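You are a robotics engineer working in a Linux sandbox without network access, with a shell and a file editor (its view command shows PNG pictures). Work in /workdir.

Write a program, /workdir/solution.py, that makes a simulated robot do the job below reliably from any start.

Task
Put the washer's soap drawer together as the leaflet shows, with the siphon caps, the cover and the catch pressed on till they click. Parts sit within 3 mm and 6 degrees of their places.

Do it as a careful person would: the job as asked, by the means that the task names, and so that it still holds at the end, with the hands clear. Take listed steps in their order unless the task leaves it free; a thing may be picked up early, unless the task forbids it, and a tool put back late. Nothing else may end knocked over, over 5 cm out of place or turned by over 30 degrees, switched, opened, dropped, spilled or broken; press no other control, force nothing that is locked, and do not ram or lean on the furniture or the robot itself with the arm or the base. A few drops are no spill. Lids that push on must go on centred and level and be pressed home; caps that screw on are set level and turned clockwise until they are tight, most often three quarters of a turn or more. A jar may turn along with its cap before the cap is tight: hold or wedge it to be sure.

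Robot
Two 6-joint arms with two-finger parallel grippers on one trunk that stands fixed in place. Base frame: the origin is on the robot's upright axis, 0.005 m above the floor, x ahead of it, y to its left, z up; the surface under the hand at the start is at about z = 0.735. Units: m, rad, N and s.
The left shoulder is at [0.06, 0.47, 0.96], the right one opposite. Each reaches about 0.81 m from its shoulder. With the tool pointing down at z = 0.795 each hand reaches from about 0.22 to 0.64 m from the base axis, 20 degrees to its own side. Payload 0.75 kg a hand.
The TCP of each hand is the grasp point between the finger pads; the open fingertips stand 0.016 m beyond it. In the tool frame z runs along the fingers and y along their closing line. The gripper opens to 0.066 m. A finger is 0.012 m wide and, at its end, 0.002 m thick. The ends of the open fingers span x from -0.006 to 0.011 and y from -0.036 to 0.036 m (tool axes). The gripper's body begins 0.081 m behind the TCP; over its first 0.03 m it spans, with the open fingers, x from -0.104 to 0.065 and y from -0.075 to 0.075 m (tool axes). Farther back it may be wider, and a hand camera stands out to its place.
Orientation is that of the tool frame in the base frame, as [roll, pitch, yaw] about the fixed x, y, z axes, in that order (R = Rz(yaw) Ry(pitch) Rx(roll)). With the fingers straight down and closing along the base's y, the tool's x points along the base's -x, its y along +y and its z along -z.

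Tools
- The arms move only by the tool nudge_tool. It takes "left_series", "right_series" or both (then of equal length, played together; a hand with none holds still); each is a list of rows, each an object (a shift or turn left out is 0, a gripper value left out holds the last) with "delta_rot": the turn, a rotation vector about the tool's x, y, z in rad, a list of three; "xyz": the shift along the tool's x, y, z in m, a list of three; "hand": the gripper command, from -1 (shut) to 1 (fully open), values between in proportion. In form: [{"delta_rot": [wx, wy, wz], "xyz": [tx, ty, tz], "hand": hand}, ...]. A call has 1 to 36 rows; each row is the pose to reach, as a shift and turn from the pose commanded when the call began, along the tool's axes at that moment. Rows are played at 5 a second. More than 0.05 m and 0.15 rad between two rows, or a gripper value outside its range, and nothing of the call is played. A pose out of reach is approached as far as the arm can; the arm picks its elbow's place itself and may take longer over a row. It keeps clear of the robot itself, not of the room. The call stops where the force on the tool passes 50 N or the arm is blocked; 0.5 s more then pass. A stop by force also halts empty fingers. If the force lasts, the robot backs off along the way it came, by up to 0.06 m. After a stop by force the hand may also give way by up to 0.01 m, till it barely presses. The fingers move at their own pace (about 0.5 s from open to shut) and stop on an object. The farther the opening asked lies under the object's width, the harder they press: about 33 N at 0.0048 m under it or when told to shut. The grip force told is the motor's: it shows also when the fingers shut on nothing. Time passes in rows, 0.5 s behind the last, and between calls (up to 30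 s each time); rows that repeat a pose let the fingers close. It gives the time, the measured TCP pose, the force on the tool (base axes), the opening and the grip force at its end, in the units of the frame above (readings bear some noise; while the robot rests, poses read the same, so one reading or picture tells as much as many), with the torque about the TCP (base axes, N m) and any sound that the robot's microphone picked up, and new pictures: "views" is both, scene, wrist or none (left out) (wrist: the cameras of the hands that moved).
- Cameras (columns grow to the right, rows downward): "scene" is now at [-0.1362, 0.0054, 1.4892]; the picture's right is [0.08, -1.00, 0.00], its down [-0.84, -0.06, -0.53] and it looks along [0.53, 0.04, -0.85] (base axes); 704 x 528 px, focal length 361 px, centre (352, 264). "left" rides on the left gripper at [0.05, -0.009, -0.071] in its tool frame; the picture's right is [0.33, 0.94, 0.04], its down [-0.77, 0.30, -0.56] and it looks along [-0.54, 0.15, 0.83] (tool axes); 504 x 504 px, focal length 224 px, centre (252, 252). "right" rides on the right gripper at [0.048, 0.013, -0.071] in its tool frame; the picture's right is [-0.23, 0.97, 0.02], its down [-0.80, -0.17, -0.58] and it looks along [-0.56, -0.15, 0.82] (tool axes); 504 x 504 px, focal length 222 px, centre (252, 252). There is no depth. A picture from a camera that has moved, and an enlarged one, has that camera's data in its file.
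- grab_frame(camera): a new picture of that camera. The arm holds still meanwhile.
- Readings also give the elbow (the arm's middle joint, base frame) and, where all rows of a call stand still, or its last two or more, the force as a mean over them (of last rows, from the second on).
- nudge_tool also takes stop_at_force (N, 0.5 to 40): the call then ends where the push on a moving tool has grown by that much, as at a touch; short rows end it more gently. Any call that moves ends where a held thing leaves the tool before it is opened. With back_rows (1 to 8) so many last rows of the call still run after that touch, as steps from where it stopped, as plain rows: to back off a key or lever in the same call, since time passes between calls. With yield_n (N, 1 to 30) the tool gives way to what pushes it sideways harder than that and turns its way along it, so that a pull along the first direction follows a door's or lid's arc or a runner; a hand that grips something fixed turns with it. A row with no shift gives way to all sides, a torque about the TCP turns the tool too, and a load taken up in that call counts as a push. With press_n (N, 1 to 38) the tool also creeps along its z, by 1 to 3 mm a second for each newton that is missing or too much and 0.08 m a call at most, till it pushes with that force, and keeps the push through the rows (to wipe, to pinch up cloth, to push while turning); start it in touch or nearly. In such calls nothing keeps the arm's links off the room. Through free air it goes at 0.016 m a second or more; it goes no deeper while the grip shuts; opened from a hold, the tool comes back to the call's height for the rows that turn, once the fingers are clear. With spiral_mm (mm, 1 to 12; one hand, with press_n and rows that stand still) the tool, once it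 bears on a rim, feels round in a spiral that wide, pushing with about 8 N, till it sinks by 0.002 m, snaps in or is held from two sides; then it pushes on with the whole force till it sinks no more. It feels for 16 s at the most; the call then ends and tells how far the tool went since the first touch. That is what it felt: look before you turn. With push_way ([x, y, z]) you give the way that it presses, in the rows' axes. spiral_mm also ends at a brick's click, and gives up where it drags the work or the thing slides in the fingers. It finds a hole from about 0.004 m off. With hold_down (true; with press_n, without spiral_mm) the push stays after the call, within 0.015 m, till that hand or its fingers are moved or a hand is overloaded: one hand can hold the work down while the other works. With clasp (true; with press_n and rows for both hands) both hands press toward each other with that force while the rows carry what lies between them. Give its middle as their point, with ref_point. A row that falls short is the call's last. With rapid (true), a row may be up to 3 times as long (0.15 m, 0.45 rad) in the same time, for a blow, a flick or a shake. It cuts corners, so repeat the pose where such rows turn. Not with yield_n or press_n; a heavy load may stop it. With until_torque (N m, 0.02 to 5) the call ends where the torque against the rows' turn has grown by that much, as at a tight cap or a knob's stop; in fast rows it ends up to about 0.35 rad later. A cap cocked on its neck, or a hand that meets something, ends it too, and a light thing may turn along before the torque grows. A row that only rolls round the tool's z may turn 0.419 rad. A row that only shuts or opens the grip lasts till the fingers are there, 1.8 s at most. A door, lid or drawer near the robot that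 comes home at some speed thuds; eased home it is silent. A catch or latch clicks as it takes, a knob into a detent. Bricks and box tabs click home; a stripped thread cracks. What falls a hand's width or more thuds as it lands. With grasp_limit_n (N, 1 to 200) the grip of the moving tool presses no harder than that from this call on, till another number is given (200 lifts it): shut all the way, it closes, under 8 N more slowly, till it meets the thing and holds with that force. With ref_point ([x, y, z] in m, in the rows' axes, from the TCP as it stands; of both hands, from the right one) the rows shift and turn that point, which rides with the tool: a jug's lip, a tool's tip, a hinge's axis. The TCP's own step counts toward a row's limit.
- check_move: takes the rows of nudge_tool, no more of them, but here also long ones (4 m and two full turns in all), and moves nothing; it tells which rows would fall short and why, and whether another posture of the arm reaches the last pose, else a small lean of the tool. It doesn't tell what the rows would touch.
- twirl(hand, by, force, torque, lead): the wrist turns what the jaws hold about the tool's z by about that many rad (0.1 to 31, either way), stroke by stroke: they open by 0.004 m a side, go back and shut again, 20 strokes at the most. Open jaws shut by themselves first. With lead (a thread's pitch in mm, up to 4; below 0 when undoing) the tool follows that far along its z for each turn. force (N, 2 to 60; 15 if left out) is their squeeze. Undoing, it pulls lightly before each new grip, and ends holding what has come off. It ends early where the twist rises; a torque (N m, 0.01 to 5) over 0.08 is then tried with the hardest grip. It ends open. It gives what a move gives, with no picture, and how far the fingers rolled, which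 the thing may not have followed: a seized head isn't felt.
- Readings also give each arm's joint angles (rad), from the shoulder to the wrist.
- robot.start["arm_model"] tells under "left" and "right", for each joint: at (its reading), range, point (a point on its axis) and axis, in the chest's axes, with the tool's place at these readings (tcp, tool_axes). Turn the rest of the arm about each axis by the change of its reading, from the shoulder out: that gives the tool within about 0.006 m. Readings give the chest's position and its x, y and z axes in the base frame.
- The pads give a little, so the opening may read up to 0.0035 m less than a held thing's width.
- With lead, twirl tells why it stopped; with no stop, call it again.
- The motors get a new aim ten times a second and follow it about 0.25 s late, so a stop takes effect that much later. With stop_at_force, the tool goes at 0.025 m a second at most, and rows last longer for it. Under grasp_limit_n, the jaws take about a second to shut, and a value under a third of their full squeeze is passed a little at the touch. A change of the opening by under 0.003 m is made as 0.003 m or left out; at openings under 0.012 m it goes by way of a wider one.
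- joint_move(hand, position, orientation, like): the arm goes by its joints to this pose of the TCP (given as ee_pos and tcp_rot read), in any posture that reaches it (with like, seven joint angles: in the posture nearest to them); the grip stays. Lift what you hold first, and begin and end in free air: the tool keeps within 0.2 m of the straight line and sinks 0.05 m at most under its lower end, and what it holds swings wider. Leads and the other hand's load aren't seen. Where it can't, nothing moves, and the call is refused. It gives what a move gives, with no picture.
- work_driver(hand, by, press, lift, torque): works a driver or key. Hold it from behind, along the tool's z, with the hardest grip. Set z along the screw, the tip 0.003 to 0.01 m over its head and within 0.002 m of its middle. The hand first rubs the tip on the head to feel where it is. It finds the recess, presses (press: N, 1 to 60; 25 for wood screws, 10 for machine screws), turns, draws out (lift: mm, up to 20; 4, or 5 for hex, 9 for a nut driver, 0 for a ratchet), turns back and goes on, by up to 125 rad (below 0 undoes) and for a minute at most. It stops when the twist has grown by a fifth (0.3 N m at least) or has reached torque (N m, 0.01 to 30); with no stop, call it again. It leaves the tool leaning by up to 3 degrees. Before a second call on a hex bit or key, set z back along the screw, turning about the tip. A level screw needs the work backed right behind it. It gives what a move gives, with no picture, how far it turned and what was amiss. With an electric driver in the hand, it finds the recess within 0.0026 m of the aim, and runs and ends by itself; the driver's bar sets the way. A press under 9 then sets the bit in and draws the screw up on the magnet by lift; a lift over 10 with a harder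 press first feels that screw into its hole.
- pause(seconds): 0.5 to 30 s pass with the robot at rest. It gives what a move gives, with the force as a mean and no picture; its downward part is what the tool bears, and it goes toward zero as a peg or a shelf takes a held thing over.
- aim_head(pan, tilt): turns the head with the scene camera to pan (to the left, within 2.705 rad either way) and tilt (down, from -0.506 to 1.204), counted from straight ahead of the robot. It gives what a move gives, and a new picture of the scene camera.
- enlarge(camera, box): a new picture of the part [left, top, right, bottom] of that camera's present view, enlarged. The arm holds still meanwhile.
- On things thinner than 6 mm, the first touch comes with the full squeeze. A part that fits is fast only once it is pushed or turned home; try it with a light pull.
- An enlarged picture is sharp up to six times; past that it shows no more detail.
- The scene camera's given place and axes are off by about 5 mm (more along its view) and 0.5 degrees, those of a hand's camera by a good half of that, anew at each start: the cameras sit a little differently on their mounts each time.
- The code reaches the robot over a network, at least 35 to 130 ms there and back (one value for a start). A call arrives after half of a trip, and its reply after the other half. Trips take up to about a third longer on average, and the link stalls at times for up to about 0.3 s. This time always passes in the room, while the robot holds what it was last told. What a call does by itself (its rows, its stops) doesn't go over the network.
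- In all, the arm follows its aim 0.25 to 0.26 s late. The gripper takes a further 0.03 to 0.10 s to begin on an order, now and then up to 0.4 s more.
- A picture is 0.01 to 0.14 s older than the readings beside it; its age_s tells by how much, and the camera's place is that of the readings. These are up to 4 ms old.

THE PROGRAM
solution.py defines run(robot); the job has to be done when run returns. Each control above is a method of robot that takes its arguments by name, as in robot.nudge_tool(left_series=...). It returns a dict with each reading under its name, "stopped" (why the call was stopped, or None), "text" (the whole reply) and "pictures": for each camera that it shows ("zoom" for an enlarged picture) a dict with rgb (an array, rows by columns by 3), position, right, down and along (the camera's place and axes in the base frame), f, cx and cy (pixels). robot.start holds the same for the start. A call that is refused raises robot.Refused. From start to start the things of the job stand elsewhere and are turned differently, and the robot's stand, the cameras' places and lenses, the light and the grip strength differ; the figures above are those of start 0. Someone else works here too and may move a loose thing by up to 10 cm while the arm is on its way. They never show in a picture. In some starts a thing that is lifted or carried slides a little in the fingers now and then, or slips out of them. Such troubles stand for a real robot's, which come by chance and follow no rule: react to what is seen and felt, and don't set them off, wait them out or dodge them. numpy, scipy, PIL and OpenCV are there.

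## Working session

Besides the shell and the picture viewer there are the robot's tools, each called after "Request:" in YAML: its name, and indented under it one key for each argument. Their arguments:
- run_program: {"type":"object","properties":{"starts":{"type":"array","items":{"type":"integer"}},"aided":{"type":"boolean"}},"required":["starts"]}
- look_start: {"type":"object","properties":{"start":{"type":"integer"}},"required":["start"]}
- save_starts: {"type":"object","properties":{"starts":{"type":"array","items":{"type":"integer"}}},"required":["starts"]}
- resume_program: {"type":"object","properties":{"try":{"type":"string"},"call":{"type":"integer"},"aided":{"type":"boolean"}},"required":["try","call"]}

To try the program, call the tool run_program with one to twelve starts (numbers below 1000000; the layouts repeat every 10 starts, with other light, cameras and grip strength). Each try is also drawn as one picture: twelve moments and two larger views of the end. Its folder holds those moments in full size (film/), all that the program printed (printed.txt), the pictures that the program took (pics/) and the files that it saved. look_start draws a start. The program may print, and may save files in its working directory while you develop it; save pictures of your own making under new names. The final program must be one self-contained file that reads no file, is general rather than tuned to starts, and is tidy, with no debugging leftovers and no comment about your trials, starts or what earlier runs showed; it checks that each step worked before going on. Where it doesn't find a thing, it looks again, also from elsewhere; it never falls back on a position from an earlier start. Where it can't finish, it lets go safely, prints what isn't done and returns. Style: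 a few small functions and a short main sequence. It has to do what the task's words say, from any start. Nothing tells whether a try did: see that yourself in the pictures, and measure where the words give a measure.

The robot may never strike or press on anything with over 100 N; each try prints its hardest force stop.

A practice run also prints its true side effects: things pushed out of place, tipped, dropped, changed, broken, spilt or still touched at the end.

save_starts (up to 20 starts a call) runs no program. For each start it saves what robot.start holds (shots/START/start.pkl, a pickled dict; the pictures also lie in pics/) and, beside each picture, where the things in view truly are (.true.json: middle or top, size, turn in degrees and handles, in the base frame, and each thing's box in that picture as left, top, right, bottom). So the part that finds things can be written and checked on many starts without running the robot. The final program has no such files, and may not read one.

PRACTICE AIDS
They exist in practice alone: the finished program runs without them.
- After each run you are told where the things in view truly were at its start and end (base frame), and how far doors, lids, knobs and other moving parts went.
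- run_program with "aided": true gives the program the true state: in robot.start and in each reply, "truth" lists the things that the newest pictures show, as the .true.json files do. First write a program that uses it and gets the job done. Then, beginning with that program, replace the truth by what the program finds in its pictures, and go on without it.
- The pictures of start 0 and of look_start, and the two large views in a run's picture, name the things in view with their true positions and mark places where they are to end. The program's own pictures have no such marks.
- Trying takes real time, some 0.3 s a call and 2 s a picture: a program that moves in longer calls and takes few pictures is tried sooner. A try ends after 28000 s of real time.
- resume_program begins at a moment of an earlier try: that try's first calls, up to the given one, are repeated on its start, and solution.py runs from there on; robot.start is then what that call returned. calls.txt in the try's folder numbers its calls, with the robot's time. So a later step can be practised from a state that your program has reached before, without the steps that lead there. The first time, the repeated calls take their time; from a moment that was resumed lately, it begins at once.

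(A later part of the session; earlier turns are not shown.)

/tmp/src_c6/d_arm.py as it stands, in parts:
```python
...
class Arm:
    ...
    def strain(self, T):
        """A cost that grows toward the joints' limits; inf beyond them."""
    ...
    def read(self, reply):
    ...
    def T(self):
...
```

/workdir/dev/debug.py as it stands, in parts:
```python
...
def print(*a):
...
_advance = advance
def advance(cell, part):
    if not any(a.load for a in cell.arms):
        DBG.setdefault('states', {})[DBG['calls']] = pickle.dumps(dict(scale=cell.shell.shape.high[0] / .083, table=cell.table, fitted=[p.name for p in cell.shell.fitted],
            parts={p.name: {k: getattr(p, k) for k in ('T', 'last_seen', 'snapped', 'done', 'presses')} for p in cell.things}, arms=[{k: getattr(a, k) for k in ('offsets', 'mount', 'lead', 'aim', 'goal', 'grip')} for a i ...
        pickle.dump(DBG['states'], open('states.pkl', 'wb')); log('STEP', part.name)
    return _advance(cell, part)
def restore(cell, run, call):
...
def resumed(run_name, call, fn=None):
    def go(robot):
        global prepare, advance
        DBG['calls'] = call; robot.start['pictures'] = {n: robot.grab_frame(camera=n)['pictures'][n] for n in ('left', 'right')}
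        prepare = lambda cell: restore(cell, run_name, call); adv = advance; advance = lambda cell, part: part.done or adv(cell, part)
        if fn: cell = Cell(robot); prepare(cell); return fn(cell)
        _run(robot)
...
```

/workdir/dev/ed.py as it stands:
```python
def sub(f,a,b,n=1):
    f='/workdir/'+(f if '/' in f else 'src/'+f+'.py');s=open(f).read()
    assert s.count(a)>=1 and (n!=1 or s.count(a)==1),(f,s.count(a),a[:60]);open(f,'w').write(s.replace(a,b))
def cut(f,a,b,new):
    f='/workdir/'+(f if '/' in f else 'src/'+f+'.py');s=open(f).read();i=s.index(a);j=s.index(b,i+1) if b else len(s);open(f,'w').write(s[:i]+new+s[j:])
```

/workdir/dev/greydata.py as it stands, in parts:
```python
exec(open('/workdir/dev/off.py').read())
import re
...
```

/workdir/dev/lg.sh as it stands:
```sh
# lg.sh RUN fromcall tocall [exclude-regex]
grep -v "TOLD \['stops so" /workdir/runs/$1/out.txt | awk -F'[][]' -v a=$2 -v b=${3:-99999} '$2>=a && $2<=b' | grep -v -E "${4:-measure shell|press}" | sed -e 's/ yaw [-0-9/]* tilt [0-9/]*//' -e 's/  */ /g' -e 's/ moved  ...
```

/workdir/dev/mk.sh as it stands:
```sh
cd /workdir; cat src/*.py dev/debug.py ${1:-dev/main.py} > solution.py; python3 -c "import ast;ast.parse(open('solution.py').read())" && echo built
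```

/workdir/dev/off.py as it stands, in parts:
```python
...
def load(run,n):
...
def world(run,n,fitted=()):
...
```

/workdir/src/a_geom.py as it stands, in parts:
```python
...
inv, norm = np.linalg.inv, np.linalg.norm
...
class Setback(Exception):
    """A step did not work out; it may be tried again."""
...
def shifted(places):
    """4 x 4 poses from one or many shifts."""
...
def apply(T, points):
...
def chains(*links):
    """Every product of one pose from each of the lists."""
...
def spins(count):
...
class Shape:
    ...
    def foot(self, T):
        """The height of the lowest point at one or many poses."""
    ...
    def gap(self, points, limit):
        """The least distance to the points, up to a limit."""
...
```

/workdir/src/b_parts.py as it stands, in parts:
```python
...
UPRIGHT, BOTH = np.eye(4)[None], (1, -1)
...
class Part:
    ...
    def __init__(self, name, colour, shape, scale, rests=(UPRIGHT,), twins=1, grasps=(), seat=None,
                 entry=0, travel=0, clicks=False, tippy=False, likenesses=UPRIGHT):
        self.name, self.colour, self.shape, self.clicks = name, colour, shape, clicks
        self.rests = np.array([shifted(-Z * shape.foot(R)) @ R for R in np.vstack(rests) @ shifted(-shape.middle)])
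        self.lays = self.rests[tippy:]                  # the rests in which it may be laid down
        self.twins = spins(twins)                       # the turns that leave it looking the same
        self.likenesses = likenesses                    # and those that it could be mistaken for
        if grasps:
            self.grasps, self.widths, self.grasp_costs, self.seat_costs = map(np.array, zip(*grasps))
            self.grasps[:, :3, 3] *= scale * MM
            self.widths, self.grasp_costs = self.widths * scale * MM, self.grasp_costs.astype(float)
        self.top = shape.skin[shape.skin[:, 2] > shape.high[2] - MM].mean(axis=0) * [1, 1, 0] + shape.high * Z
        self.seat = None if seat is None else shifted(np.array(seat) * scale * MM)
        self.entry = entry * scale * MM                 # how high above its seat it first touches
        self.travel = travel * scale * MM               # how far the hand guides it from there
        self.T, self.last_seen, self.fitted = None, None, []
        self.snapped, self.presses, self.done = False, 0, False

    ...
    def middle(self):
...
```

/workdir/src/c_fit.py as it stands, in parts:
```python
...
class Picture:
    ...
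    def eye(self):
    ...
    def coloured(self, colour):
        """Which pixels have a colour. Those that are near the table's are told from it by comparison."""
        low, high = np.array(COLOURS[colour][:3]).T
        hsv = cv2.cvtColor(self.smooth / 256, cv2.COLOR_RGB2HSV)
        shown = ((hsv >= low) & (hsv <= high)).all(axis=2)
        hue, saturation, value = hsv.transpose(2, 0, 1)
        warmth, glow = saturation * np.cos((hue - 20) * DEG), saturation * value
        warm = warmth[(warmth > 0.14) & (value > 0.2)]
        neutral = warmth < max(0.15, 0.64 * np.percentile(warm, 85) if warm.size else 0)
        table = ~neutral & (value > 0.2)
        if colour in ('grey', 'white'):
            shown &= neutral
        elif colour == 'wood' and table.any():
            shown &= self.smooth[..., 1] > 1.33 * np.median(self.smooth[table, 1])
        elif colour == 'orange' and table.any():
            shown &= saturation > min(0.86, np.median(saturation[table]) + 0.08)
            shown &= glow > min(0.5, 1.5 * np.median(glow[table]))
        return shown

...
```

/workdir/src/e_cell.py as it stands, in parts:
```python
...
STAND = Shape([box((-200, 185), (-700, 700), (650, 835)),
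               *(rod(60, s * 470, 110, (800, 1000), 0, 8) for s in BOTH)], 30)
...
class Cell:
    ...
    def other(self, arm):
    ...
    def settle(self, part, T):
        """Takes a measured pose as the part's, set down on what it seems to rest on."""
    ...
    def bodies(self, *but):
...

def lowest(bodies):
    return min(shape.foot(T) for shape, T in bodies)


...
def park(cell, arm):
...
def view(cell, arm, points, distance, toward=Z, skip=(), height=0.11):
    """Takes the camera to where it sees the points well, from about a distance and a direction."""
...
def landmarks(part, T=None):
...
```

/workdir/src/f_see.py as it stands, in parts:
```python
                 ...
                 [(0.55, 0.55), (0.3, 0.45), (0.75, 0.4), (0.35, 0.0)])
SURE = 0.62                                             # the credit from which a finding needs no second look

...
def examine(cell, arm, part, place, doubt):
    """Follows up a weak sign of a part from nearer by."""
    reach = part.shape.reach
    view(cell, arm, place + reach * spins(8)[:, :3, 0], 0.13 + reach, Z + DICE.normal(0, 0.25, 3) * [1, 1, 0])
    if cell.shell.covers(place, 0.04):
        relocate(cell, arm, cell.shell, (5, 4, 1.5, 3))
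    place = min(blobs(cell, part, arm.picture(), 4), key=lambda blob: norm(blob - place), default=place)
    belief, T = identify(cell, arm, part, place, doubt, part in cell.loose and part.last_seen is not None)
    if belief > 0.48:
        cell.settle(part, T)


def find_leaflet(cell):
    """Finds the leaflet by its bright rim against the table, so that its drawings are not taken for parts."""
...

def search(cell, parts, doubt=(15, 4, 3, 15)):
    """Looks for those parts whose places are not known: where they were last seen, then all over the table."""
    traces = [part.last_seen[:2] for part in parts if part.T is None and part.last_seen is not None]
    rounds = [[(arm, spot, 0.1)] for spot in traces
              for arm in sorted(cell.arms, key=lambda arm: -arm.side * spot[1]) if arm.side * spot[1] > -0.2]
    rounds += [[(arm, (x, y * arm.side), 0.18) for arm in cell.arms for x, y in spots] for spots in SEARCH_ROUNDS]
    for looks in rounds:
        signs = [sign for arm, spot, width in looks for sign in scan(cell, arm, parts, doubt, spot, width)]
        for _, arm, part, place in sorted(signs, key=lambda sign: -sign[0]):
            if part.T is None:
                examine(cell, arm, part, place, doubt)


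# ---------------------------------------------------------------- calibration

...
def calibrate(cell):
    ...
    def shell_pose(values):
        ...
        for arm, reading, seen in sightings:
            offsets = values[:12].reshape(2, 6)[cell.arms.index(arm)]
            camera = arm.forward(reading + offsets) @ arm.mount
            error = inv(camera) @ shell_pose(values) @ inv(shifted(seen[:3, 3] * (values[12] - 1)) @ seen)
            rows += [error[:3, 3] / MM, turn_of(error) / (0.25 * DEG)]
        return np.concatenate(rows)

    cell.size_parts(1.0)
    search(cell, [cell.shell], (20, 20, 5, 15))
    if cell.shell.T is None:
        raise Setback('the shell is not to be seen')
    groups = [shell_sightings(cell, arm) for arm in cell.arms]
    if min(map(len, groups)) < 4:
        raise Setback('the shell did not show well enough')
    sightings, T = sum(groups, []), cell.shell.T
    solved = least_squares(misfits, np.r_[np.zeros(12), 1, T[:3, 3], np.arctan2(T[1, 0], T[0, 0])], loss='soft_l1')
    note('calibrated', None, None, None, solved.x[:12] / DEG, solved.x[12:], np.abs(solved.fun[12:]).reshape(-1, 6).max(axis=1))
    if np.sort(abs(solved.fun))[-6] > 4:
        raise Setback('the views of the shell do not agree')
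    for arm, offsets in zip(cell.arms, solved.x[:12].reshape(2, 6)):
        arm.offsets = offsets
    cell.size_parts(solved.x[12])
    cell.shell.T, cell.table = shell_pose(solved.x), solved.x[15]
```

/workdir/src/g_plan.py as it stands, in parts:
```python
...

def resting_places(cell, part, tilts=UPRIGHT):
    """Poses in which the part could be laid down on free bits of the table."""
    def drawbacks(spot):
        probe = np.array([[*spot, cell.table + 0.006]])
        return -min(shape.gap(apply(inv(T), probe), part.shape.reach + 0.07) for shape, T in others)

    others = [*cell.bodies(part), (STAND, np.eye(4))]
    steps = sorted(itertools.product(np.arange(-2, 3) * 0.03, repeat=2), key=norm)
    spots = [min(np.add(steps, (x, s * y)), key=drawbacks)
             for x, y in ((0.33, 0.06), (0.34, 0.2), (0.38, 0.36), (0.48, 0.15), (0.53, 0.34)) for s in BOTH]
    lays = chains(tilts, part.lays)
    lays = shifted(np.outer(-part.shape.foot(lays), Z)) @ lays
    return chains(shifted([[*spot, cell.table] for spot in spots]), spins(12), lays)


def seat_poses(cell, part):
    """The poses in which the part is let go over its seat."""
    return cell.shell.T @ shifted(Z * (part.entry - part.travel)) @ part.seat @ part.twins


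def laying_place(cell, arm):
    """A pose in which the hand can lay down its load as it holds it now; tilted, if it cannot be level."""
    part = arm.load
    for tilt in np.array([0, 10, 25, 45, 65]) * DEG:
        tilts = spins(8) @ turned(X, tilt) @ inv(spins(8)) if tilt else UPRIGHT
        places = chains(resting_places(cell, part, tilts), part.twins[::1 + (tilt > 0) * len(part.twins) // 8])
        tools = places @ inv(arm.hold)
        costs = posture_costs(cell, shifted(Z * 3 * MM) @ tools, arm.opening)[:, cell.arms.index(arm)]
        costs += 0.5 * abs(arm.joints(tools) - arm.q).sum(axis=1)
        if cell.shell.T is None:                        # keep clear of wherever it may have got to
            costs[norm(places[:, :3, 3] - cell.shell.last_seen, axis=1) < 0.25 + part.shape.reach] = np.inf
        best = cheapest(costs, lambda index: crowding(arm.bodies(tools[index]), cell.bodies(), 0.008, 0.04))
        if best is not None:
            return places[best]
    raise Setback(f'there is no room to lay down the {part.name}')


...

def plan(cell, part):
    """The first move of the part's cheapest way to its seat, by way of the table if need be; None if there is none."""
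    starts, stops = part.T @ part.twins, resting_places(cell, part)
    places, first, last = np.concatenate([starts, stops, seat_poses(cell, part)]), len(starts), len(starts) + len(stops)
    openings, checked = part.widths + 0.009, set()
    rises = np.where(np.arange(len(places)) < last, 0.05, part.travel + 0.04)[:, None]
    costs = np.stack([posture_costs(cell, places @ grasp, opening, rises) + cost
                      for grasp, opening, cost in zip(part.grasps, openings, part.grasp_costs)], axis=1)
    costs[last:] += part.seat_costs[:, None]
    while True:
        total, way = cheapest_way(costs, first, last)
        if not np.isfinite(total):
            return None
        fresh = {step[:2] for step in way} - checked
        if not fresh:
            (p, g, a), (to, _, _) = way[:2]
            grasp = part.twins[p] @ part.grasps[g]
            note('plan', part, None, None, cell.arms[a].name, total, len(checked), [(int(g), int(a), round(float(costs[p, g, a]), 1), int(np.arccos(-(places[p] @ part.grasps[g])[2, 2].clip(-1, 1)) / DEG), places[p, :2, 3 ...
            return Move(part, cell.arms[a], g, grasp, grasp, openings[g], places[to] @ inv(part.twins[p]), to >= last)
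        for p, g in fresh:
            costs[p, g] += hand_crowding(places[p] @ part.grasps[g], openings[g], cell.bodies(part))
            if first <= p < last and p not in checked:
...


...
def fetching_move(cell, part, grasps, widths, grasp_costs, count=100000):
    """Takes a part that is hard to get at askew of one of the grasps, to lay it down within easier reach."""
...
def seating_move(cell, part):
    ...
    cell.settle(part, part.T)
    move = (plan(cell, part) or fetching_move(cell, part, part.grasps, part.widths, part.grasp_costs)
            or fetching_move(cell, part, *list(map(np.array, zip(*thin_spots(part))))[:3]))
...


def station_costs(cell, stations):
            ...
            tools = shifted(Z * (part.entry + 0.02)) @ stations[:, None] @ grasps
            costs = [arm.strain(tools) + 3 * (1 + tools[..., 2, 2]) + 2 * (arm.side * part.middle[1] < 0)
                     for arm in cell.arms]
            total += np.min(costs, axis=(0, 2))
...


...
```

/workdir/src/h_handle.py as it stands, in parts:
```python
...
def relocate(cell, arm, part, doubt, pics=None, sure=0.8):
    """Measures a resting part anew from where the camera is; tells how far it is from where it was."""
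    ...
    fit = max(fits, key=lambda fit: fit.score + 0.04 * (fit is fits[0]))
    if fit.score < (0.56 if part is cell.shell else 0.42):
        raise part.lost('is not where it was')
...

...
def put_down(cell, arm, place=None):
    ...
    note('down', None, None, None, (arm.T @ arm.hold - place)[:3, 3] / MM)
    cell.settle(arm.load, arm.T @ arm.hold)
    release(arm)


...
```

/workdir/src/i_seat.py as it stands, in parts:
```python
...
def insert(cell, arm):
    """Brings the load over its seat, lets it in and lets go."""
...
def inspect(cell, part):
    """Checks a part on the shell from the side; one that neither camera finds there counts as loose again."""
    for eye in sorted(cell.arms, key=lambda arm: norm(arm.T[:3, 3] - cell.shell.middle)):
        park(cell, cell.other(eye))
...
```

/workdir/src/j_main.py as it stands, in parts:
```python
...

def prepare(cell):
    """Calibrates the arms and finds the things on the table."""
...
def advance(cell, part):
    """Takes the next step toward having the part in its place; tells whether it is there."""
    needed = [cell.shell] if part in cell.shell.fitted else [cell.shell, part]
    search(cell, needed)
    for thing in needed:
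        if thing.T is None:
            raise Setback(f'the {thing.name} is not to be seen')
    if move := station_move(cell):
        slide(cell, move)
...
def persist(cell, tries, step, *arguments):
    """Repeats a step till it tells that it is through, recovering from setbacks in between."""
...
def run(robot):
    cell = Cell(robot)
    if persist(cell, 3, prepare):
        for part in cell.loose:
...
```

```bash
cd /workdir && python3 - <<'E'
import sys; sys.path.insert(0,'/workdir/dev')
from ed import sub, cut
sub('c_fit', """        if colour in ('grey', 'white'):
            shown &= neutral
""", """        if colour == 'white':
            shown &= neutral
        elif colour == 'grey':
            shown &= neutral & ~self.coloured('wood')
""")
sub('b_parts', """        if grasps:
            self.grasps,""", """        self.least_score = 0.56 if colour == 'white' else 0.42  # much else in a room is white, with long edges
        if grasps:
            self.grasps,""")
sub('b_parts', "self.snapped, self.presses, self.done = False, 0, False", "self.times_laid, self.presses, self.snapped, self.done = 0, 0, False, False")
sub('h_handle', "fit.score < (0.56 if part is cell.shell else 0.42)", "fit.score < part.least_score")
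sub('f_see', "if belief > 0.48:", "if belief > max(0.48, part.least_score):")
sub('h_handle', """    cell.settle(arm.load, arm.T @ arm.hold)
""", """    cell.settle(arm.load, arm.T @ arm.hold)
    arm.load.times_laid += 1
""")
cut('g_plan', "def resting_places", "def seat_poses", '''def room_at(cell, part, spot):
    """How far a spot on the table is from all but the part, up to what is ample for it."""
    probe, others = np.array([[*spot, cell.table + 0.006]]), [*cell.bodies(part), (STAND, np.eye(4))]
    return min(shape.gap(apply(inv(T), probe), part.shape.reach + 0.07) for shape, T in others)


def roomy_spots(cell, part):
    """The freest spot in each of several regions of the table."""
    steps = sorted(itertools.product(np.arange(-2, 3) * 0.03, repeat=2), key=norm)
    return [max(np.add(steps, (x, s * y)), key=lambda spot: room_at(cell, part, spot))
            for x, y in ((0.33, 0.06), (0.34, 0.2), (0.38, 0.36), (0.48, 0.15), (0.53, 0.34)) for s in BOTH]


def shared_spots(cell, part):
    """All free spots that both hands reach."""
    grid = itertools.product(np.arange(0.26, 0.53, 0.04), np.arange(-0.18, 0.19, 0.04))
    return [spot for spot in grid if room_at(cell, part, spot) > 0.03]


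def resting_places(cell, part, spots, tilts=UPRIGHT):
    """Poses in which the part could be laid down at the spots."""
    lays = chains(tilts, part.lays)
    lays = shifted(np.outer(-part.shape.foot(lays), Z)) @ lays
    return chains(shifted([[*spot, cell.table] for spot in spots]), spins(12), lays)


''')
sub('g_plan', """    part = arm.load
    for tilt""", """    part, spots = arm.load, roomy_spots(cell, arm.load)
    for tilt""")
sub('g_plan', "resting_places(cell, part, tilts),", "resting_places(cell, part, spots, tilts),")
sub('g_plan', '''def plan(cell, part):
    """The first move of the part's cheapest way to its seat, by way of the table if need be; None if there is none."""
    starts, stops = part.T @ part.twins, resting_places(cell, part)
''', '''def plan(cell, part, more_spots=()):
    """The first move of the part's cheapest way to its seat, by way of the table if need be; None if there is none."""
    starts, stops = part.T @ part.twins, resting_places(cell, part, [*roomy_spots(cell, part), *more_spots])
''')
sub('g_plan', """    move = (plan(cell, part) or fetching_move(""", """    move = (plan(cell, part) or plan(cell, part, shared_spots(cell, part))
            or fetching_move(""")
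sub('g_plan', """            costs = [arm.strain(tools) + 3 * (1 + tools[..., 2, 2]) + 2 * (arm.side * part.middle[1] < 0)
""", """            handover = 2 + 10 * max(0, part.times_laid - 3)
            costs = [arm.strain(tools) + 3 * (1 + tools[..., 2, 2]) + handover * (arm.side * part.middle[1] < 0)
""")
sub('f_see', """    cell.shell.T, cell.table = shell_pose(solved.x), solved.x[15]
""", """    cell.shell.T, cell.table = shell_pose(solved.x), solved.x[15]
    return True
""")
cut('j_main', "def prepare", "def advance", '''def survey(cell):
    """Finds the things on the table. This only counts if the shell has stayed put, or it could pass for one of them."""
    shell, others = cell.shell, [thing for thing in cell.things if thing not in (cell.leaflet, cell.shell)]
    for thing in others:
        thing.T = None
    find_leaflet(cell)
    require(cell, [shell])
    search(cell, others)
    arm = nearest_first(cell)[0]
    park(cell, cell.other(arm))
    view(cell, arm, landmarks(shell), 0.26, skip=[shell])
    return relocate(cell, arm, shell, (5, 4, 1.5, 3)) < 0.012


''')
sub('j_main', """    needed = [cell.shell] if part in cell.shell.fitted else [cell.shell, part]
    search(cell, needed)
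    for thing in needed:
        if thing.T is None:
            raise Setback(f'the {thing.name} is not to be seen')
""", """    require(cell, [cell.shell] if part in cell.shell.fitted else [cell.shell, part])
""")
sub('j_main', "if persist(cell, 3, prepare):", "if persist(cell, 3, calibrate) and persist(cell, 4, survey):")
sub('f_see', "def search(cell, parts, doubt=(15, 4, 3, 15)):", "def search(cell, parts, doubt=FIRST_DOUBT):")
sub('f_see', "SURE = 0.62 ", "FIRST_DOUBT = (15, 4, 3, 15)\nSURE = 0.62 ")
sub('f_see', """# ---------------------------------------------------------------- calibration""", '''def require(cell, parts, doubt=FIRST_DOUBT):
    search(cell, parts, doubt)
    for part in parts:
        if part.T is None:
            raise Setback(f'the {part.name} is not to be seen')


# ---------------------------------------------------------------- calibration''')
sub('f_see', """    search(cell, [cell.shell], (20, 20, 5, 15))
    if cell.shell.T is None:
        raise Setback('the shell is not to be seen')
""", """    require(cell, [cell.shell], (20, 20, 5, 15))
""")
sub('e_cell', "def lowest(bodies):", '''def nearest_first(cell):
    """The arms, by their distance from the shell."""
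    return sorted(cell.arms, key=lambda arm: norm(arm.T[:3, 3] - cell.shell.middle))


def lowest(bodies):''')
sub('i_seat', "in sorted(cell.arms, key=lambda arm: norm(arm.T[:3, 3] - cell.shell.middle)):", "in nearest_first(cell):")
sub('dev/debug.py', "global prepare, advance", "global calibrate, survey, advance")
sub('dev/debug.py', "prepare = lambda cell: restore(cell, run_name, call); adv", "survey = lambda cell: True; calibrate = prepare = lambda cell: restore(cell, run_name, call); adv")
E
sh dev/final.sh; cat > /tmp/st3.py <<'E'
exec(open('/workdir/dev/off.py').read())
import re,time
def note(*a): print(a[0],*a[4:])
for run,c,name in (('042_start1206',545,'front'),('042_start1201',386,'catch'),('042_start1201',76,'cover'),('042_start1201',76,'rear cap')):
    n=int(re.search(rf'\[{c}\] STEP.*?#(\d+)',open(f'/workdir/runs/{run}/out.txt').read(),re.S)[1])
    cell,P,d,pics=world(run,n); t=time.time(); s=shared_spots(cell,P[name]); plan(cell,P[name],s); print(len(s),round(time.time()-t,1))
E
python3 /tmp/st3.py | cut -c1-220; sh dev/mk.sh
```

```text
undefined set()
unused {'__init__', '_', 'run'}
unused attrs set()
lines 1733 long []
plan left 6.262380707376761 42 [(7, 1, 0.2, 0, [0.53, 0.34]), (7, 1, 0.5, 0, [0.26, 0.1]), (4, 0, 1.1, 14, [0.26, 0.1]), (4, 0, 0.4, 14, [0.44, -0.12])]
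38 0.2
plan right 18.79225524014128 292 [(59, 0, 1.1, 14, [0.56, -0.27]), (59, 0, 1.5, 14, [0.34, 0.05]), (66, 1, 2.2, 45, [0.34, 0.05]), (66, 1, 1.3, 45, [0.26, 0.06]), (25, 0, 1.4, 0, [0.26, 0.06]), (25, 0, 3.3, 0, [0.22, -0.
33 1.2
plan left 5.681826595579176 12 [(12, 1, 2.7, 45, [0.47, 0.12]), (12, 1, 3.0, 45, [0.47, -0.04])]
40 0.1
plan right 7.664550332086214 178 [(25, 0, 0.3, 5, [0.51, -0.43]), (25, 0, 0.6, 5, [0.29, -0.16]), (3, 0, 1.5, 39, [0.29, -0.16]), (3, 0, 1.2, 45, [0.42, -0.04])]
24 0.4
built
```

Request:
run_program:
  starts: [1206,1201,80,81,82,83,84,85,86,87,88,89]
  aided: true

```text
start 1206: the program ran to its end; ended at 1043 s after 585 calls; force stops 0; side effects: none; picture: runs/043_start1206/film.png
truly, at the start (base frame, m): soap drawer shell middle [0.486, -0.012, 0.762], turned -1.0 degrees; liquid gate middle [0.456, -0.308, 0.777], turned 98.0 degrees; powder comb middle [0.494, -0.285, 0.777], turned 87.0 degrees; drawer front middle [0.665, 0.259, 0.772], turned 77.0 degrees; siphon cap middle [0.383, -0.332, 0.743], turned -135.0 degrees; siphon cap middle [0.59, -0.288, 0.743], turned -135.0 degrees; softener cover middle [0.49, 0.295, 0.745], turned 138.0 degrees; drawer catch middle [0.502, -0.447, 0.738], turned -171.0 degrees; slotted board middle [0.5, -0.325, 0.745], turned -83.0 degrees
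truly, at the end (base frame, m): soap drawer shell middle [0.35, -0.075, 0.762], turned 28.0 degrees; liquid gate middle [0.299, -0.046, 0.771], turned -152.0 degrees; powder comb middle [0.335, -0.117, 0.771], turned -152.0 degrees; drawer front middle [0.403, -0.174, 0.772], turned 28.0 degrees; siphon cap middle [0.408, -0.103, 0.76], turned -29.0 degrees; softener cover middle [0.384, -0.058, 0.796], turned -152.0 degrees; drawer catch middle [0.273, 0.001, 0.79], turned 28.0 degrees; slotted board middle [0.5, -0.325, 0.745], turned -83.0 degrees
The soap drawer is assembled.

start 1201: the program ran to its end; ended at 942 s after 569 calls; force stops 0; side effects: none; picture: runs/043_start1201/film.png
truly, at the start (base frame, m): soap drawer shell middle [0.475, -0.082, 0.766], turned 92.0 degrees; liquid gate middle [0.443, -0.232, 0.782], turned 91.0 degrees; powder comb middle [0.47, -0.258, 0.782], turned 85.0 degrees; drawer front middle [0.577, 0.315, 0.777], turned 89.0 degrees; siphon cap middle [0.487, -0.431, 0.745], turned -125.0 degrees; siphon cap middle [0.663, -0.326, 0.745], turned 46.0 degrees; softener cover middle [0.474, 0.117, 0.747], turned -111.0 degrees; drawer catch middle [0.578, -0.259, 0.741], turned -49.0 degrees; slotted board middle [0.46, -0.296, 0.747], turned -90.0 degrees
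truly, at the end (base frame, m): soap drawer shell middle [0.31, -0.039, 0.766], turned 88.0 degrees; liquid gate middle [0.256, -0.073, 0.776], turned 88.0 degrees; powder comb middle [0.342, -0.076, 0.776], turned -92.0 degrees; drawer front middle [0.432, -0.044, 0.777], turned 88.0 degrees; siphon cap middle [0.258, 0.003, 0.764], turned 116.0 degrees; siphon cap middle [0.367, 0.0, 0.764], turned -104.0 degrees; softener cover middle [0.312, 0.002, 0.803], turned -92.0 degrees; drawer catch middle [0.196, -0.072, 0.797], turned -92.0 degrees; slotted board middle [0.46, -0.296, 0.747], turned -90.0 degrees
The soap drawer is assembled.

start 80: the program ran to its end; ended at 947 s after 520 calls; force stops 0; side effects: none; picture: runs/043_start80/film.png
truly, at the start (base frame, m): soap drawer shell middle [0.507, 0.119, 0.765], turned 96.0 degrees; liquid gate middle [0.471, -0.077, 0.779], turned 112.0 degrees; powder comb middle [0.505, -0.063, 0.779], turned 121.0 degrees; drawer front middle [0.575, 0.392, 0.774], turned -178.0 degrees; siphon cap middle [0.615, -0.296, 0.746], turned -67.0 degrees; siphon cap middle [0.704, -0.252, 0.746], turned -24.0 degrees; softener cover middle [0.507, 0.27, 0.748], turned -92.0 degrees; drawer catch middle [0.611, -0.035, 0.741], turned 48.0 degrees; slotted board middle [0.511, -0.102, 0.748], turned -68.0 degrees
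truly, at the end (base frame, m): soap drawer shell middle [0.328, 0.044, 0.765], turned 155.0 degrees; liquid gate middle [0.338, -0.013, 0.773], turned 155.0 degrees; powder comb middle [0.372, 0.058, 0.773], turned 155.0 degrees; drawer front middle [0.376, 0.146, 0.774], turned 155.0 degrees; siphon cap middle [0.274, 0.017, 0.763], turned 30.0 degrees; siphon cap middle [0.316, 0.107, 0.763], turned -83.0 degrees; softener cover middle [0.295, 0.062, 0.798], turned 155.0 degrees; drawer catch middle [0.315, -0.062, 0.793], turned 155.0 degrees
Setback: the front does not lie as planned.
The soap drawer is assembled.

start 81: the program ran to its end; ended at 1106 s after 638 calls; force stops 0; side effects: none; picture: runs/043_start81/film.png
truly, at the start (base frame, m): soap drawer shell middle [0.475, -0.082, 0.766], turned 92.0 degrees; liquid gate middle [0.443, -0.232, 0.782], turned 91.0 degrees; powder comb middle [0.47, -0.258, 0.782], turned 85.0 degrees; drawer front middle [0.577, 0.315, 0.777], turned 89.0 degrees; siphon cap middle [0.487, -0.452, 0.745], turned 93.0 degrees; siphon cap middle [0.667, -0.326, 0.745], turned 28.0 degrees; softener cover middle [0.474, 0.117, 0.747], turned -111.0 degrees; drawer catch middle [0.578, -0.259, 0.741], turned -49.0 degrees; slotted board middle [0.46, -0.296, 0.747], turned -90.0 degrees
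truly, at the end (base frame, m): soap drawer shell middle [0.399, -0.032, 0.766], turned 114.0 degrees; liquid gate middle [0.366, -0.087, 0.776], turned 114.0 degrees; powder comb middle [0.444, -0.052, 0.776], turned -66.0 degrees; drawer front middle [0.511, 0.018, 0.777], turned 114.0 degrees; siphon cap middle [0.334, -0.016, 0.764], turned -95.0 degrees; softener cover middle [0.384, 0.006, 0.803], turned -66.0 degrees; drawer catch middle [0.312, -0.11, 0.797], turned -68.0 degrees; slotted board middle [0.46, -0.296, 0.747], turned -90.0 degrees
Setback: the catch does not lie as planned.
Setback: the front does not lie as planned.
The soap drawer is assembled.

start 82: the program ran to its end; ended at 1000 s after 585 calls; force stops 0; side effects: none; picture: runs/043_start82/film.png
truly, at the start (base frame, m): soap drawer shell middle [0.482, -0.026, 0.774], turned 94.0 degrees; liquid gate middle [0.409, -0.236, 0.79], turned 85.0 degrees; powder comb middle [0.469, -0.249, 0.79], turned 89.0 degrees; drawer front middle [0.67, 0.178, 0.785], turned -97.0 degrees; siphon cap middle [0.616, -0.359, 0.752], turned -105.0 degrees; siphon cap middle [0.511, -0.321, 0.761], turned 88.0 degrees; softener cover middle [0.406, 0.126, 0.755], turned 95.0 degrees; drawer catch middle [0.644, -0.123, 0.748], turned -175.0 degrees; slotted board middle [0.455, -0.291, 0.755], turned -93.0 degrees
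truly, at the end (base frame, m): soap drawer shell middle [0.349, -0.054, 0.774], turned 93.0 degrees; liquid gate middle [0.297, -0.093, 0.784], turned 93.0 degrees; powder comb middle [0.385, -0.089, 0.784], turned 93.0 degrees; drawer front middle [0.476, -0.049, 0.785], turned 93.0 degrees; softener cover middle [0.349, -0.012, 0.812], turned 93.0 degrees; drawer catch middle [0.236, -0.096, 0.805], turned 94.0 degrees; slotted board middle [0.455, -0.291, 0.755], turned -93.0 degrees
Setback: the right arm stopped: stopped in row 11 (right hand): the held thing left the tool; the commanded pose is now the measured one.
Setback: the right arm stopped: stopped in row 5 (right hand): the held thing left the tool; the commanded pose is now the measured one.
Setback: the front is not where it was.
The soap drawer is assembled.

start 83: the program ran to its end; ended at 849 s after 492 calls; force stops 0; side effects: none; picture: runs/043_start83/film.png
truly, at the start (base frame, m): soap drawer shell middle [0.419, 0.102, 0.766], turned -81.0 degrees; liquid gate middle [0.459, -0.048, 0.782], turned 109.0 degrees; powder comb middle [0.418, -0.072, 0.782], turned 96.0 degrees; drawer front middle [0.597, 0.518, 0.776], turned 18.0 degrees; siphon cap middle [0.719, -0.206, 0.744], turned -47.0 degrees; siphon cap middle [0.401, -0.292, 0.745], turned 4.0 degrees; softener cover middle [0.661, 0.262, 0.747], turned 73.0 degrees; drawer catch middle [0.533, -0.277, 0.74], turned 113.0 degrees; slotted board middle [0.454, -0.111, 0.747], turned -84.0 degrees
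truly, at the end (base frame, m): soap drawer shell middle [0.422, 0.097, 0.766], turned -81.0 degrees; liquid gate middle [0.47, 0.14, 0.775], turned 99.0 degrees; powder comb middle [0.383, 0.127, 0.775], turned 99.0 degrees; drawer front middle [0.299, 0.076, 0.776], turned -81.0 degrees; softener cover middle [0.427, 0.055, 0.803], turned 99.0 degrees; drawer catch middle [0.529, 0.151, 0.797], turned 99.0 degrees
The soap drawer is assembled.

start 84: the program ran to its end; ended at 972 s after 515 calls; force stops 0; side effects: none; picture: runs/043_start84/film.png
truly, at the start (base frame, m): soap drawer shell middle [0.421, 0.024, 0.778], turned 88.0 degrees; liquid gate middle [0.431, -0.17, 0.793], turned 108.0 degrees; powder comb middle [0.471, -0.147, 0.793], turned 115.0 degrees; drawer front middle [0.602, 0.304, 0.788], turned 108.0 degrees; siphon cap middle [0.406, -0.263, 0.762], turned -102.0 degrees; siphon cap middle [0.427, -0.08, 0.757], turned 107.0 degrees; softener cover middle [0.457, 0.322, 0.76], turned -30.0 degrees; drawer catch middle [0.607, -0.111, 0.753], turned 102.0 degrees; slotted board middle [0.46, -0.197, 0.76], turned -65.0 degrees
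truly, at the end (base frame, m): soap drawer shell middle [0.353, 0.03, 0.778], turned 118.0 degrees; liquid gate middle [0.324, -0.026, 0.787], turned 118.0 degrees; powder comb middle [0.397, 0.015, 0.787], turned 118.0 degrees; drawer front middle [0.457, 0.086, 0.788], turned 118.0 degrees; siphon cap middle [0.288, 0.041, 0.776], turned 54.0 degrees; softener cover middle [0.335, 0.066, 0.814], turned 118.0 degrees; drawer catch middle [0.273, -0.053, 0.808], turned 118.0 degrees; slotted board middle [0.457, -0.199, 0.76], turned -65.0 degrees
The soap drawer is assembled.

start 85: the program ran to its end; ended at 2029 s after 1094 calls; force stops 0; side effects: none; picture: runs/043_start85/film.png
truly, at the start (base frame, m): soap drawer shell middle [0.5, -0.073, 0.772], turned 68.0 degrees; liquid gate middle [0.338, -0.315, 0.786], turned -85.0 degrees; powder comb middle [0.414, -0.303, 0.786], turned 96.0 degrees; drawer front middle [0.528, 0.296, 0.782], turned 83.0 degrees; siphon cap middle [0.593, -0.258, 0.754], turned 6.0 degrees; siphon cap middle [0.592, -0.413, 0.754], turned -38.0 degrees; softener cover middle [0.565, 0.096, 0.756], turned -108.0 degrees; drawer catch middle [0.633, -0.168, 0.75], turned 170.0 degrees; slotted board middle [0.39, -0.343, 0.756], turned -84.0 degrees
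truly, at the end (base frame, m): soap drawer shell middle [0.352, -0.053, 0.772], turned 159.0 degrees; liquid gate middle [0.338, -0.315, 0.786], turned -85.0 degrees; powder comb middle [0.414, -0.303, 0.786], turned 96.0 degrees; drawer front middle [0.528, 0.296, 0.782], turned 83.0 degrees; siphon cap middle [0.3, -0.084, 0.771], turned -6.0 degrees; siphon cap middle [0.336, 0.006, 0.771], turned 146.0 degrees; softener cover middle [0.362, -0.056, 0.781], turned 159.0 degrees; drawer catch middle [0.633, -0.168, 0.75], turned 170.0 degrees; slotted board middle [0.39, -0.343, 0.756], turned -84.0 degrees
Setback: the left arm stopped: stopped in row 4 (left hand): the held thing left the tool; the commanded pose is now the measured one.
Setback: the cover has not gone home.
Setback: the cover is not on its seat.
Setback: the cover is not to be seen.
Setback: the cover lies where no hand gets at it.
Not done: cover, comb, gate, catch, front.

start 86: the program ran to its end; ended at 1016 s after 613 calls; force stops 0; side effects: none; picture: runs/043_start86/film.png
truly, at the start (base frame, m): soap drawer shell middle [0.486, -0.012, 0.762], turned -1.0 degrees; liquid gate middle [0.456, -0.308, 0.777], turned 98.0 degrees; powder comb middle [0.494, -0.285, 0.777], turned 87.0 degrees; drawer front middle [0.665, 0.259, 0.772], turned 77.0 degrees; siphon cap middle [0.387, -0.333, 0.743], turned -136.0 degrees; siphon cap middle [0.59, -0.287, 0.743], turned -135.0 degrees; softener cover middle [0.49, 0.295, 0.745], turned 138.0 degrees; drawer catch middle [0.502, -0.447, 0.738], turned -171.0 degrees; slotted board middle [0.5, -0.325, 0.745], turned -83.0 degrees
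truly, at the end (base frame, m): soap drawer shell middle [0.338, -0.07, 0.762], turned 28.0 degrees; liquid gate middle [0.286, -0.042, 0.771], turned 28.0 degrees; powder comb middle [0.324, -0.112, 0.771], turned 28.0 degrees; drawer front middle [0.392, -0.169, 0.772], turned 28.0 degrees; siphon cap middle [0.396, -0.098, 0.76], turned -56.0 degrees; siphon cap middle [0.349, -0.009, 0.76], turned -141.0 degrees; softener cover middle [0.373, -0.053, 0.796], turned -152.0 degrees; drawer catch middle [0.261, 0.006, 0.79], turned 28.0 degrees; slotted board middle [0.5, -0.326, 0.745], turned -83.0 degrees
The soap drawer is assembled.

start 87: the program ran to its end; ended at 1104 s after 591 calls; force stops 0; side effects: none; picture: runs/043_start87/film.png
truly, at the start (base frame, m): soap drawer shell middle [0.549, -0.011, 0.781], turned 69.0 degrees; liquid gate middle [0.544, -0.208, 0.796], turned 44.0 degrees; powder comb middle [0.58, -0.234, 0.796], turned 33.0 degrees; drawer front middle [0.464, 0.357, 0.791], turned 150.0 degrees; siphon cap middle [0.576, -0.37, 0.76], turned 81.0 degrees; siphon cap middle [0.652, -0.179, 0.76], turned 49.0 degrees; softener cover middle [0.401, 0.153, 0.762], turned 93.0 degrees; drawer catch middle [0.599, 0.19, 0.755], turned 114.0 degrees; slotted board middle [0.536, -0.259, 0.762], turned -136.0 degrees
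truly, at the end (base frame, m): soap drawer shell middle [0.345, -0.026, 0.781], turned 97.0 degrees; liquid gate middle [0.298, -0.067, 0.79], turned 97.0 degrees; powder comb middle [0.382, -0.057, 0.79], turned 97.0 degrees; drawer front middle [0.467, -0.011, 0.791], turned 98.0 degrees; softener cover middle [0.341, 0.015, 0.817], turned 97.0 degrees; drawer catch middle [0.239, -0.075, 0.811], turned 97.0 degrees; slotted board middle [0.536, -0.259, 0.762], turned -136.0 degrees
Setback: the rear cap does not let the fingers get around it.
Setback: the front does not lie as planned.
The soap drawer is assembled.

start 88: the program ran to its end; ended at 1172 s after 682 calls; force stops 0; side effects: none; picture: runs/043_start88/film.png
truly, at the start (base frame, m): soap drawer shell middle [0.548, 0.033, 0.771], turned 95.0 degrees; liquid gate middle [0.484, -0.208, 0.786], turned 101.0 degrees; powder comb middle [0.523, -0.202, 0.786], turned 99.0 degrees; drawer front middle [0.432, 0.297, 0.781], turned 15.0 degrees; siphon cap middle [0.584, -0.099, 0.749], turned 51.0 degrees; siphon cap middle [0.417, -0.277, 0.749], turned 179.0 degrees; softener cover middle [0.522, 0.171, 0.751], turned -84.0 degrees; drawer catch middle [0.398, -0.222, 0.745], turned 129.0 degrees; slotted board middle [0.524, -0.244, 0.751], turned -79.0 degrees
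truly, at the end (base frame, m): soap drawer shell middle [0.331, -0.025, 0.771], turned 89.0 degrees; liquid gate middle [0.277, -0.061, 0.78], turned 89.0 degrees; powder comb middle [0.364, -0.061, 0.78], turned 89.0 degrees; drawer front middle [0.455, -0.028, 0.781], turned 89.0 degrees; siphon cap middle [0.389, 0.015, 0.768], turned -109.0 degrees; siphon cap middle [0.279, 0.017, 0.768], turned -63.0 degrees; softener cover middle [0.334, 0.016, 0.808], turned -91.0 degrees; drawer catch middle [0.218, -0.059, 0.801], turned -91.0 degrees; slotted board middle [0.522, -0.244, 0.751], turned -79.0 degrees
Setback: the cover is not where it was.
The soap drawer is assembled.

start 89: the program ran to its end; ended at 1077 s after 587 calls; force stops 0; side effects: none; picture: runs/043_start89/film.png
truly, at the start (base frame, m): soap drawer shell middle [0.438, -0.07, 0.774], turned 91.0 degrees; liquid gate middle [0.544, -0.312, 0.789], turned 80.0 degrees; powder comb middle [0.605, -0.323, 0.789], turned 80.0 degrees; drawer front middle [0.624, 0.291, 0.784], turned 7.0 degrees; siphon cap middle [0.638, -0.16, 0.753], turned 16.0 degrees; siphon cap middle [0.425, -0.462, 0.753], turned -48.0 degrees; softener cover middle [0.444, 0.092, 0.755], turned -92.0 degrees; drawer catch middle [0.598, -0.022, 0.748], turned -81.0 degrees; slotted board middle [0.567, -0.358, 0.755], turned -100.0 degrees
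truly, at the end (base frame, m): soap drawer shell middle [0.374, -0.101, 0.774], turned 63.0 degrees; liquid gate middle [0.311, -0.109, 0.783], turned 63.0 degrees; powder comb middle [0.387, -0.147, 0.783], turned 63.0 degrees; drawer front middle [0.482, -0.156, 0.784], turned 63.0 degrees; siphon cap middle [0.346, -0.041, 0.772], turned 91.0 degrees; softener cover middle [0.394, -0.065, 0.81], turned -117.0 degrees; drawer catch middle [0.258, -0.082, 0.804], turned -117.0 degrees; slotted board middle [0.564, -0.358, 0.755], turned -100.0 degrees
Setback: the rear cap does not let the fingers get around it.
Setback: the gate does not lie as planned.
Setback: the front does not lie as planned.
Setback: the front is not where it was.
The soap drawer is assembled.
```

```bash
cd /workdir && python3 dev/odd.py 043_start85 043_start82 043_start89 043_start87| cut -c1-330; c=$(grep -m1 "held thing" runs/043_start85/out.txt | sed -E 's/\[([0-9]+)\].*/\1/'); W=130 sh dev/lg.sh 043_start85 $((c-14)) $((c+62)) "measure shell|TOLD|station" | cut -c1-120 | head -48
```

```text
043_start85 [106] cover[233]s0 !left arm stopped: stopped in row 4  held th | cover[286]s3 !cover has not gone home. | cover[312]s3 !cover has not gone home. | cover[337]s4 !cover is not on its seat. | cover[370]s0 !cover is not to be seen. | cover[470]s0 !cover is not to be seen. | cover[572]s0 !cover is not to be seen. | cover
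043_start82 [77] front cap[195]s0 !right arm stopped: stopped in row 11  held | front cap[210]s0 !right arm stopped: stopped in row 5  held t | front[525]s0 !front is not where it was.
043_start89 [74] rear cap[91]s0 !rear cap does not let fingers get around it | gate[357]s0 !gate does not lie as planned. | front[474]s0 !front does not lie as planned. | front[477]s0 !front is not where it was. | front[480]s0 !front is not where it was.
043_start87 [98] rear cap[117]s0 !rear cap does not let fingers get around it | front[518]s0 !front does not lie as planned.
[233] #72 measure front cap 0.47/70 err[-2 -1 0]
[233] sight front cap left [0.3 -0.7 -0.1 -1.8 -0.9 0.] [0.9 -1.6 -3.7] TRUE [-0.2 -1.5 0.9]
[233] STEP cover
[233] plan cover left 2.57 16 [(4, 1, 1.9, 15, [0.56, 0.1]), (4, 1, 0.6, 14, [0.32, -0.04])]
[236] #73 measure cover 0.90/186 err[-2 -2 1]
[238] #74 measure cover 0.86/157 err[-2 -2 2]
[243] at grasp cover [0.91 -0.97 -0.01]
[244] closed cover 9.9 20.2
[246] #75 measure cover 0.81/103 err[-2 -2 2]
[247] Setback: the left arm stopped: stopped in row 4 (left hand): the held thing left the tool; the commanded pose is n
[248] STEP cover
[252] #76 identify cover 0.92/279 err[-3 -1 0] 0.92 
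[252] plan cover left 2.35 14 [(9, 1, 1.7, 15, [0.56, 0.1]), (9, 1, 0.6, 14, [0.32, -0.04])]
[255] #77 measure cover 0.88/187 err[-2 -1 1]
[257] #78 measure cover 0.87/163 err[-2 -2 2]
[262] at grasp cover [0.32 1.74 0.66]
[263] closed cover 9.9 20.2
[265] #79 measure cover 0.82/107 err[-1 -2 2]
[267] #80 measure cover 0.81/108 err[-3 0 1]
[272] #82 measure cover 0.69/324 err[-3 1 1]
[272] sight cover right [2.5 -0.7 39.8 -0.5 0.4 -0.1] [0.6 -0.2 1.3] TRUE [1.8 -1.7 39.4]
[275] #84 measure cover 0.73/326 err[-3 1 0]
[275] sight cover right [-0.4 -3.2 24.4 -0.4 -0.5 0.3] [-3.5 4.3 1.4] TRUE [-1.5 -4.1 24.4]
[278] #86 measure cover 0.73/334 err[-4 0 1]
[278] sight cover right [-1.5 2.7 18.5 0.3 0.5 -0.2] [0.6 -1.1 2.1] TRUE [-2.4 0.9 18.4]
[279] steer [0. 0. 10.46] [-1.2 0.8 13.4 0.3 0.5 -0.2] [1.5 -1.9 1.1]
[280] steer [0. 0. 8.41] [-1.1 -0.2 6.5 0.4 0.8 -0.1] [1. -0.8 4.2]
[281] steer [0. 0. 1.52] [-1.2 1.6 3.6 0.6 1.1 -0.1] [1. 0.8 9.3]
[283] #88 measure cover 0.75/320 err[-3 0 1]
[283] sight cover right [-3.3 1.1 4.3 0.2 5.6 0.2] [1. 0.8 9.3] TRUE [-1.7 -1. 4.4]
[286] STEP cover
[291] #90 measure cover 0.84/227 err[-3 0 0]
[291] sight cover right [-3.1 0.8 4.6 0.2 5. -0.1] [-2.6 -2.4 0.6] TRUE [-1.7 -1. 4.4]
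[296] press 6 [-0.3 0.78 0.34] [0.2 1.7 8.8]
[297] press 10 [-0.3 0.78 0.24] [-1. 0.6 16.7]
[298] press 14 [-0.2 0.78 0.24] [-2.5 -3.7 19.2]
[299] press 18 [-0.2 0.68 0.24] [-0.5 1.4 20.8]
[300] press 22 [-0.1 0.68 0.04] [-1.7 -0.4 28.]
[301] press 26 [-0.14 0.68 0.06] [-1.3 -0.4 31.1]
[302] press 30 [-0.14 0.68 0.06] [-1.4 1.9 34.3]
[303] press 34 [-0.12 0.7 -0.05] [-0.2 3.8 39.4]
[308] #92 measure cover 0.84/202 err[-3 1 1]
[308] sight cover right [-3.3 0.8 4.6 0.3 5. -0.1] [0.7 -0.4 -3.6] TRUE [-2.1 -0.1 4.4]
```

```bash
cd /workdir && cat > dev/release.py <<'E'
import sys,re,glob,collections,numpy as np
S=collections.defaultdict(list)
for d in sum([sorted(glob.glob(f'/workdir/runs/{a}*')) for a in sys.argv[1:]],[]):
    for st in open(d+'/out.txt').read().split('STEP')[1:]:
        ms=re.findall(r'sight (.+?) (?:left|right) \[(.*?)\]',st)
        if not ms: continue
        for kind,(n,v) in ([('release',ms[-1])] if 'steer' in st and 'Setback' not in st else [('first',ms[0]),('last',ms[-1])] if 'steer' not in st and 'closed' not in st else []):
            v=np.array(v.split(),float); S[kind,n.split()[-1]].append((np.linalg.norm(v[3:]),np.linalg.norm(v[:2]),v[2]))
for k in sorted(S):
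    v=np.array(S[k]); print(*k,len(v),*[f'{n} {np.sort(v[:,i])[::-1][:5].round(1)}' for i,n in enumerate(('ang','side','z'))])
E
python3 dev/release.py 038 039 040 042 043
```

```text
first cap 92 ang [4.7 2.8 1.8 1.7 1.5] side [4.1 1.2 0.8 0.7 0.7] z [2.3 2.3 2.2 2.2 2.2]
first catch 42 ang [2.3 1.9 1.8 1.8 1.7] side [1.  0.9 0.6 0.6 0.6] z [4.5 4.1 3.2 2.7 2.7]
first comb 45 ang [0.9 0.9 0.9 0.9 0.8] side [1.6 1.4 1.4 1.3 1.2] z [1.4 1.3 1.2 1.1 1.1]
first cover 48 ang [5.2 5.1 5.  2.3 2.2] side [3.3 3.3 3.2 0.8 0.7] z [4.6 4.6 4.6 2.4 2.4]
first front 41 ang [1.3 1.2 1.  1.  0.9] side [1.9 1.1 1.1 1.1 1. ] z [1.2 0.9 0.8 0.7 0.6]
first gate 45 ang [1.3 1.3 1.2 1.1 1.1] side [1.7 1.7 1.6 1.5 1.5] z [0.5 0.2 0.2 0.2 0.1]
last cap 92 ang [2.7 2.  1.8 1.8 1.7] side [1.5 1.3 1.3 1.  0.9] z [1.  0.9 0.9 0.8 0.8]
last catch 42 ang [1.8 1.6 1.4 1.1 1.1] side [0.5 0.4 0.4 0.3 0.3] z [1.7 1.6 1.5 1.5 1.3]
last comb 45 ang [0.9 0.9 0.9 0.9 0.8] side [1.6 1.4 1.4 1.3 1.2] z [1.4 1.3 1.2 1.1 1.1]
last cover 48 ang [5.4 5.3 2.5 2.2 2.1] side [8.6 3.4 3.3 0.8 0.5] z [18.2  4.2  4.1  1.4  1.3]
last front 41 ang [1.3 1.2 1.  1.  0.9] side [1.9 1.1 1.1 1.1 1. ] z [1.2 0.9 0.8 0.7 0.6]
last gate 45 ang [1.3 1.3 1.2 1.1 1.1] side [1.7 1.7 1.6 1.5 1.5] z [0.5 0.2 0.2 0.2 0.1]
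release cap 92 ang [5.4 2.2 2.1 1.8 1.7] side [3.3 2.9 2.8 2.5 2.4] z [15.6 15.2 15.2 15.  15. ]
release catch 44 ang [4.5 3.5 3.4 3.3 2.8] side [4.1 1.8 1.8 1.5 1.4] z [11.8 10.1  9.9  9.2  9.2]
release comb 45 ang [1.3 1.1 0.8 0.8 0.8] side [1.4 1.2 1.1 1.  1. ] z [2.5 2.1 1.8 1.2 1.2]
release cover 46 ang [5.6 2.3 2.2 1.7 1.6] side [3.5 1.7 1.5 1.5 1.2] z [4.7 4.3 4.3 4.3 4.2]
release front 41 ang [1.7 1.6 1.4 1.3 1.1] side [1.6 1.4 1.3 1.2 1.1] z [2.3 1.3 1.2 1.1 0.8]
release gate 45 ang [2.5 2.5 2.3 2.1 2. ] side [5.4 5.  4.2 3.2 2.5] z [1.7 1.6 1.5 0.7 0.7]
```

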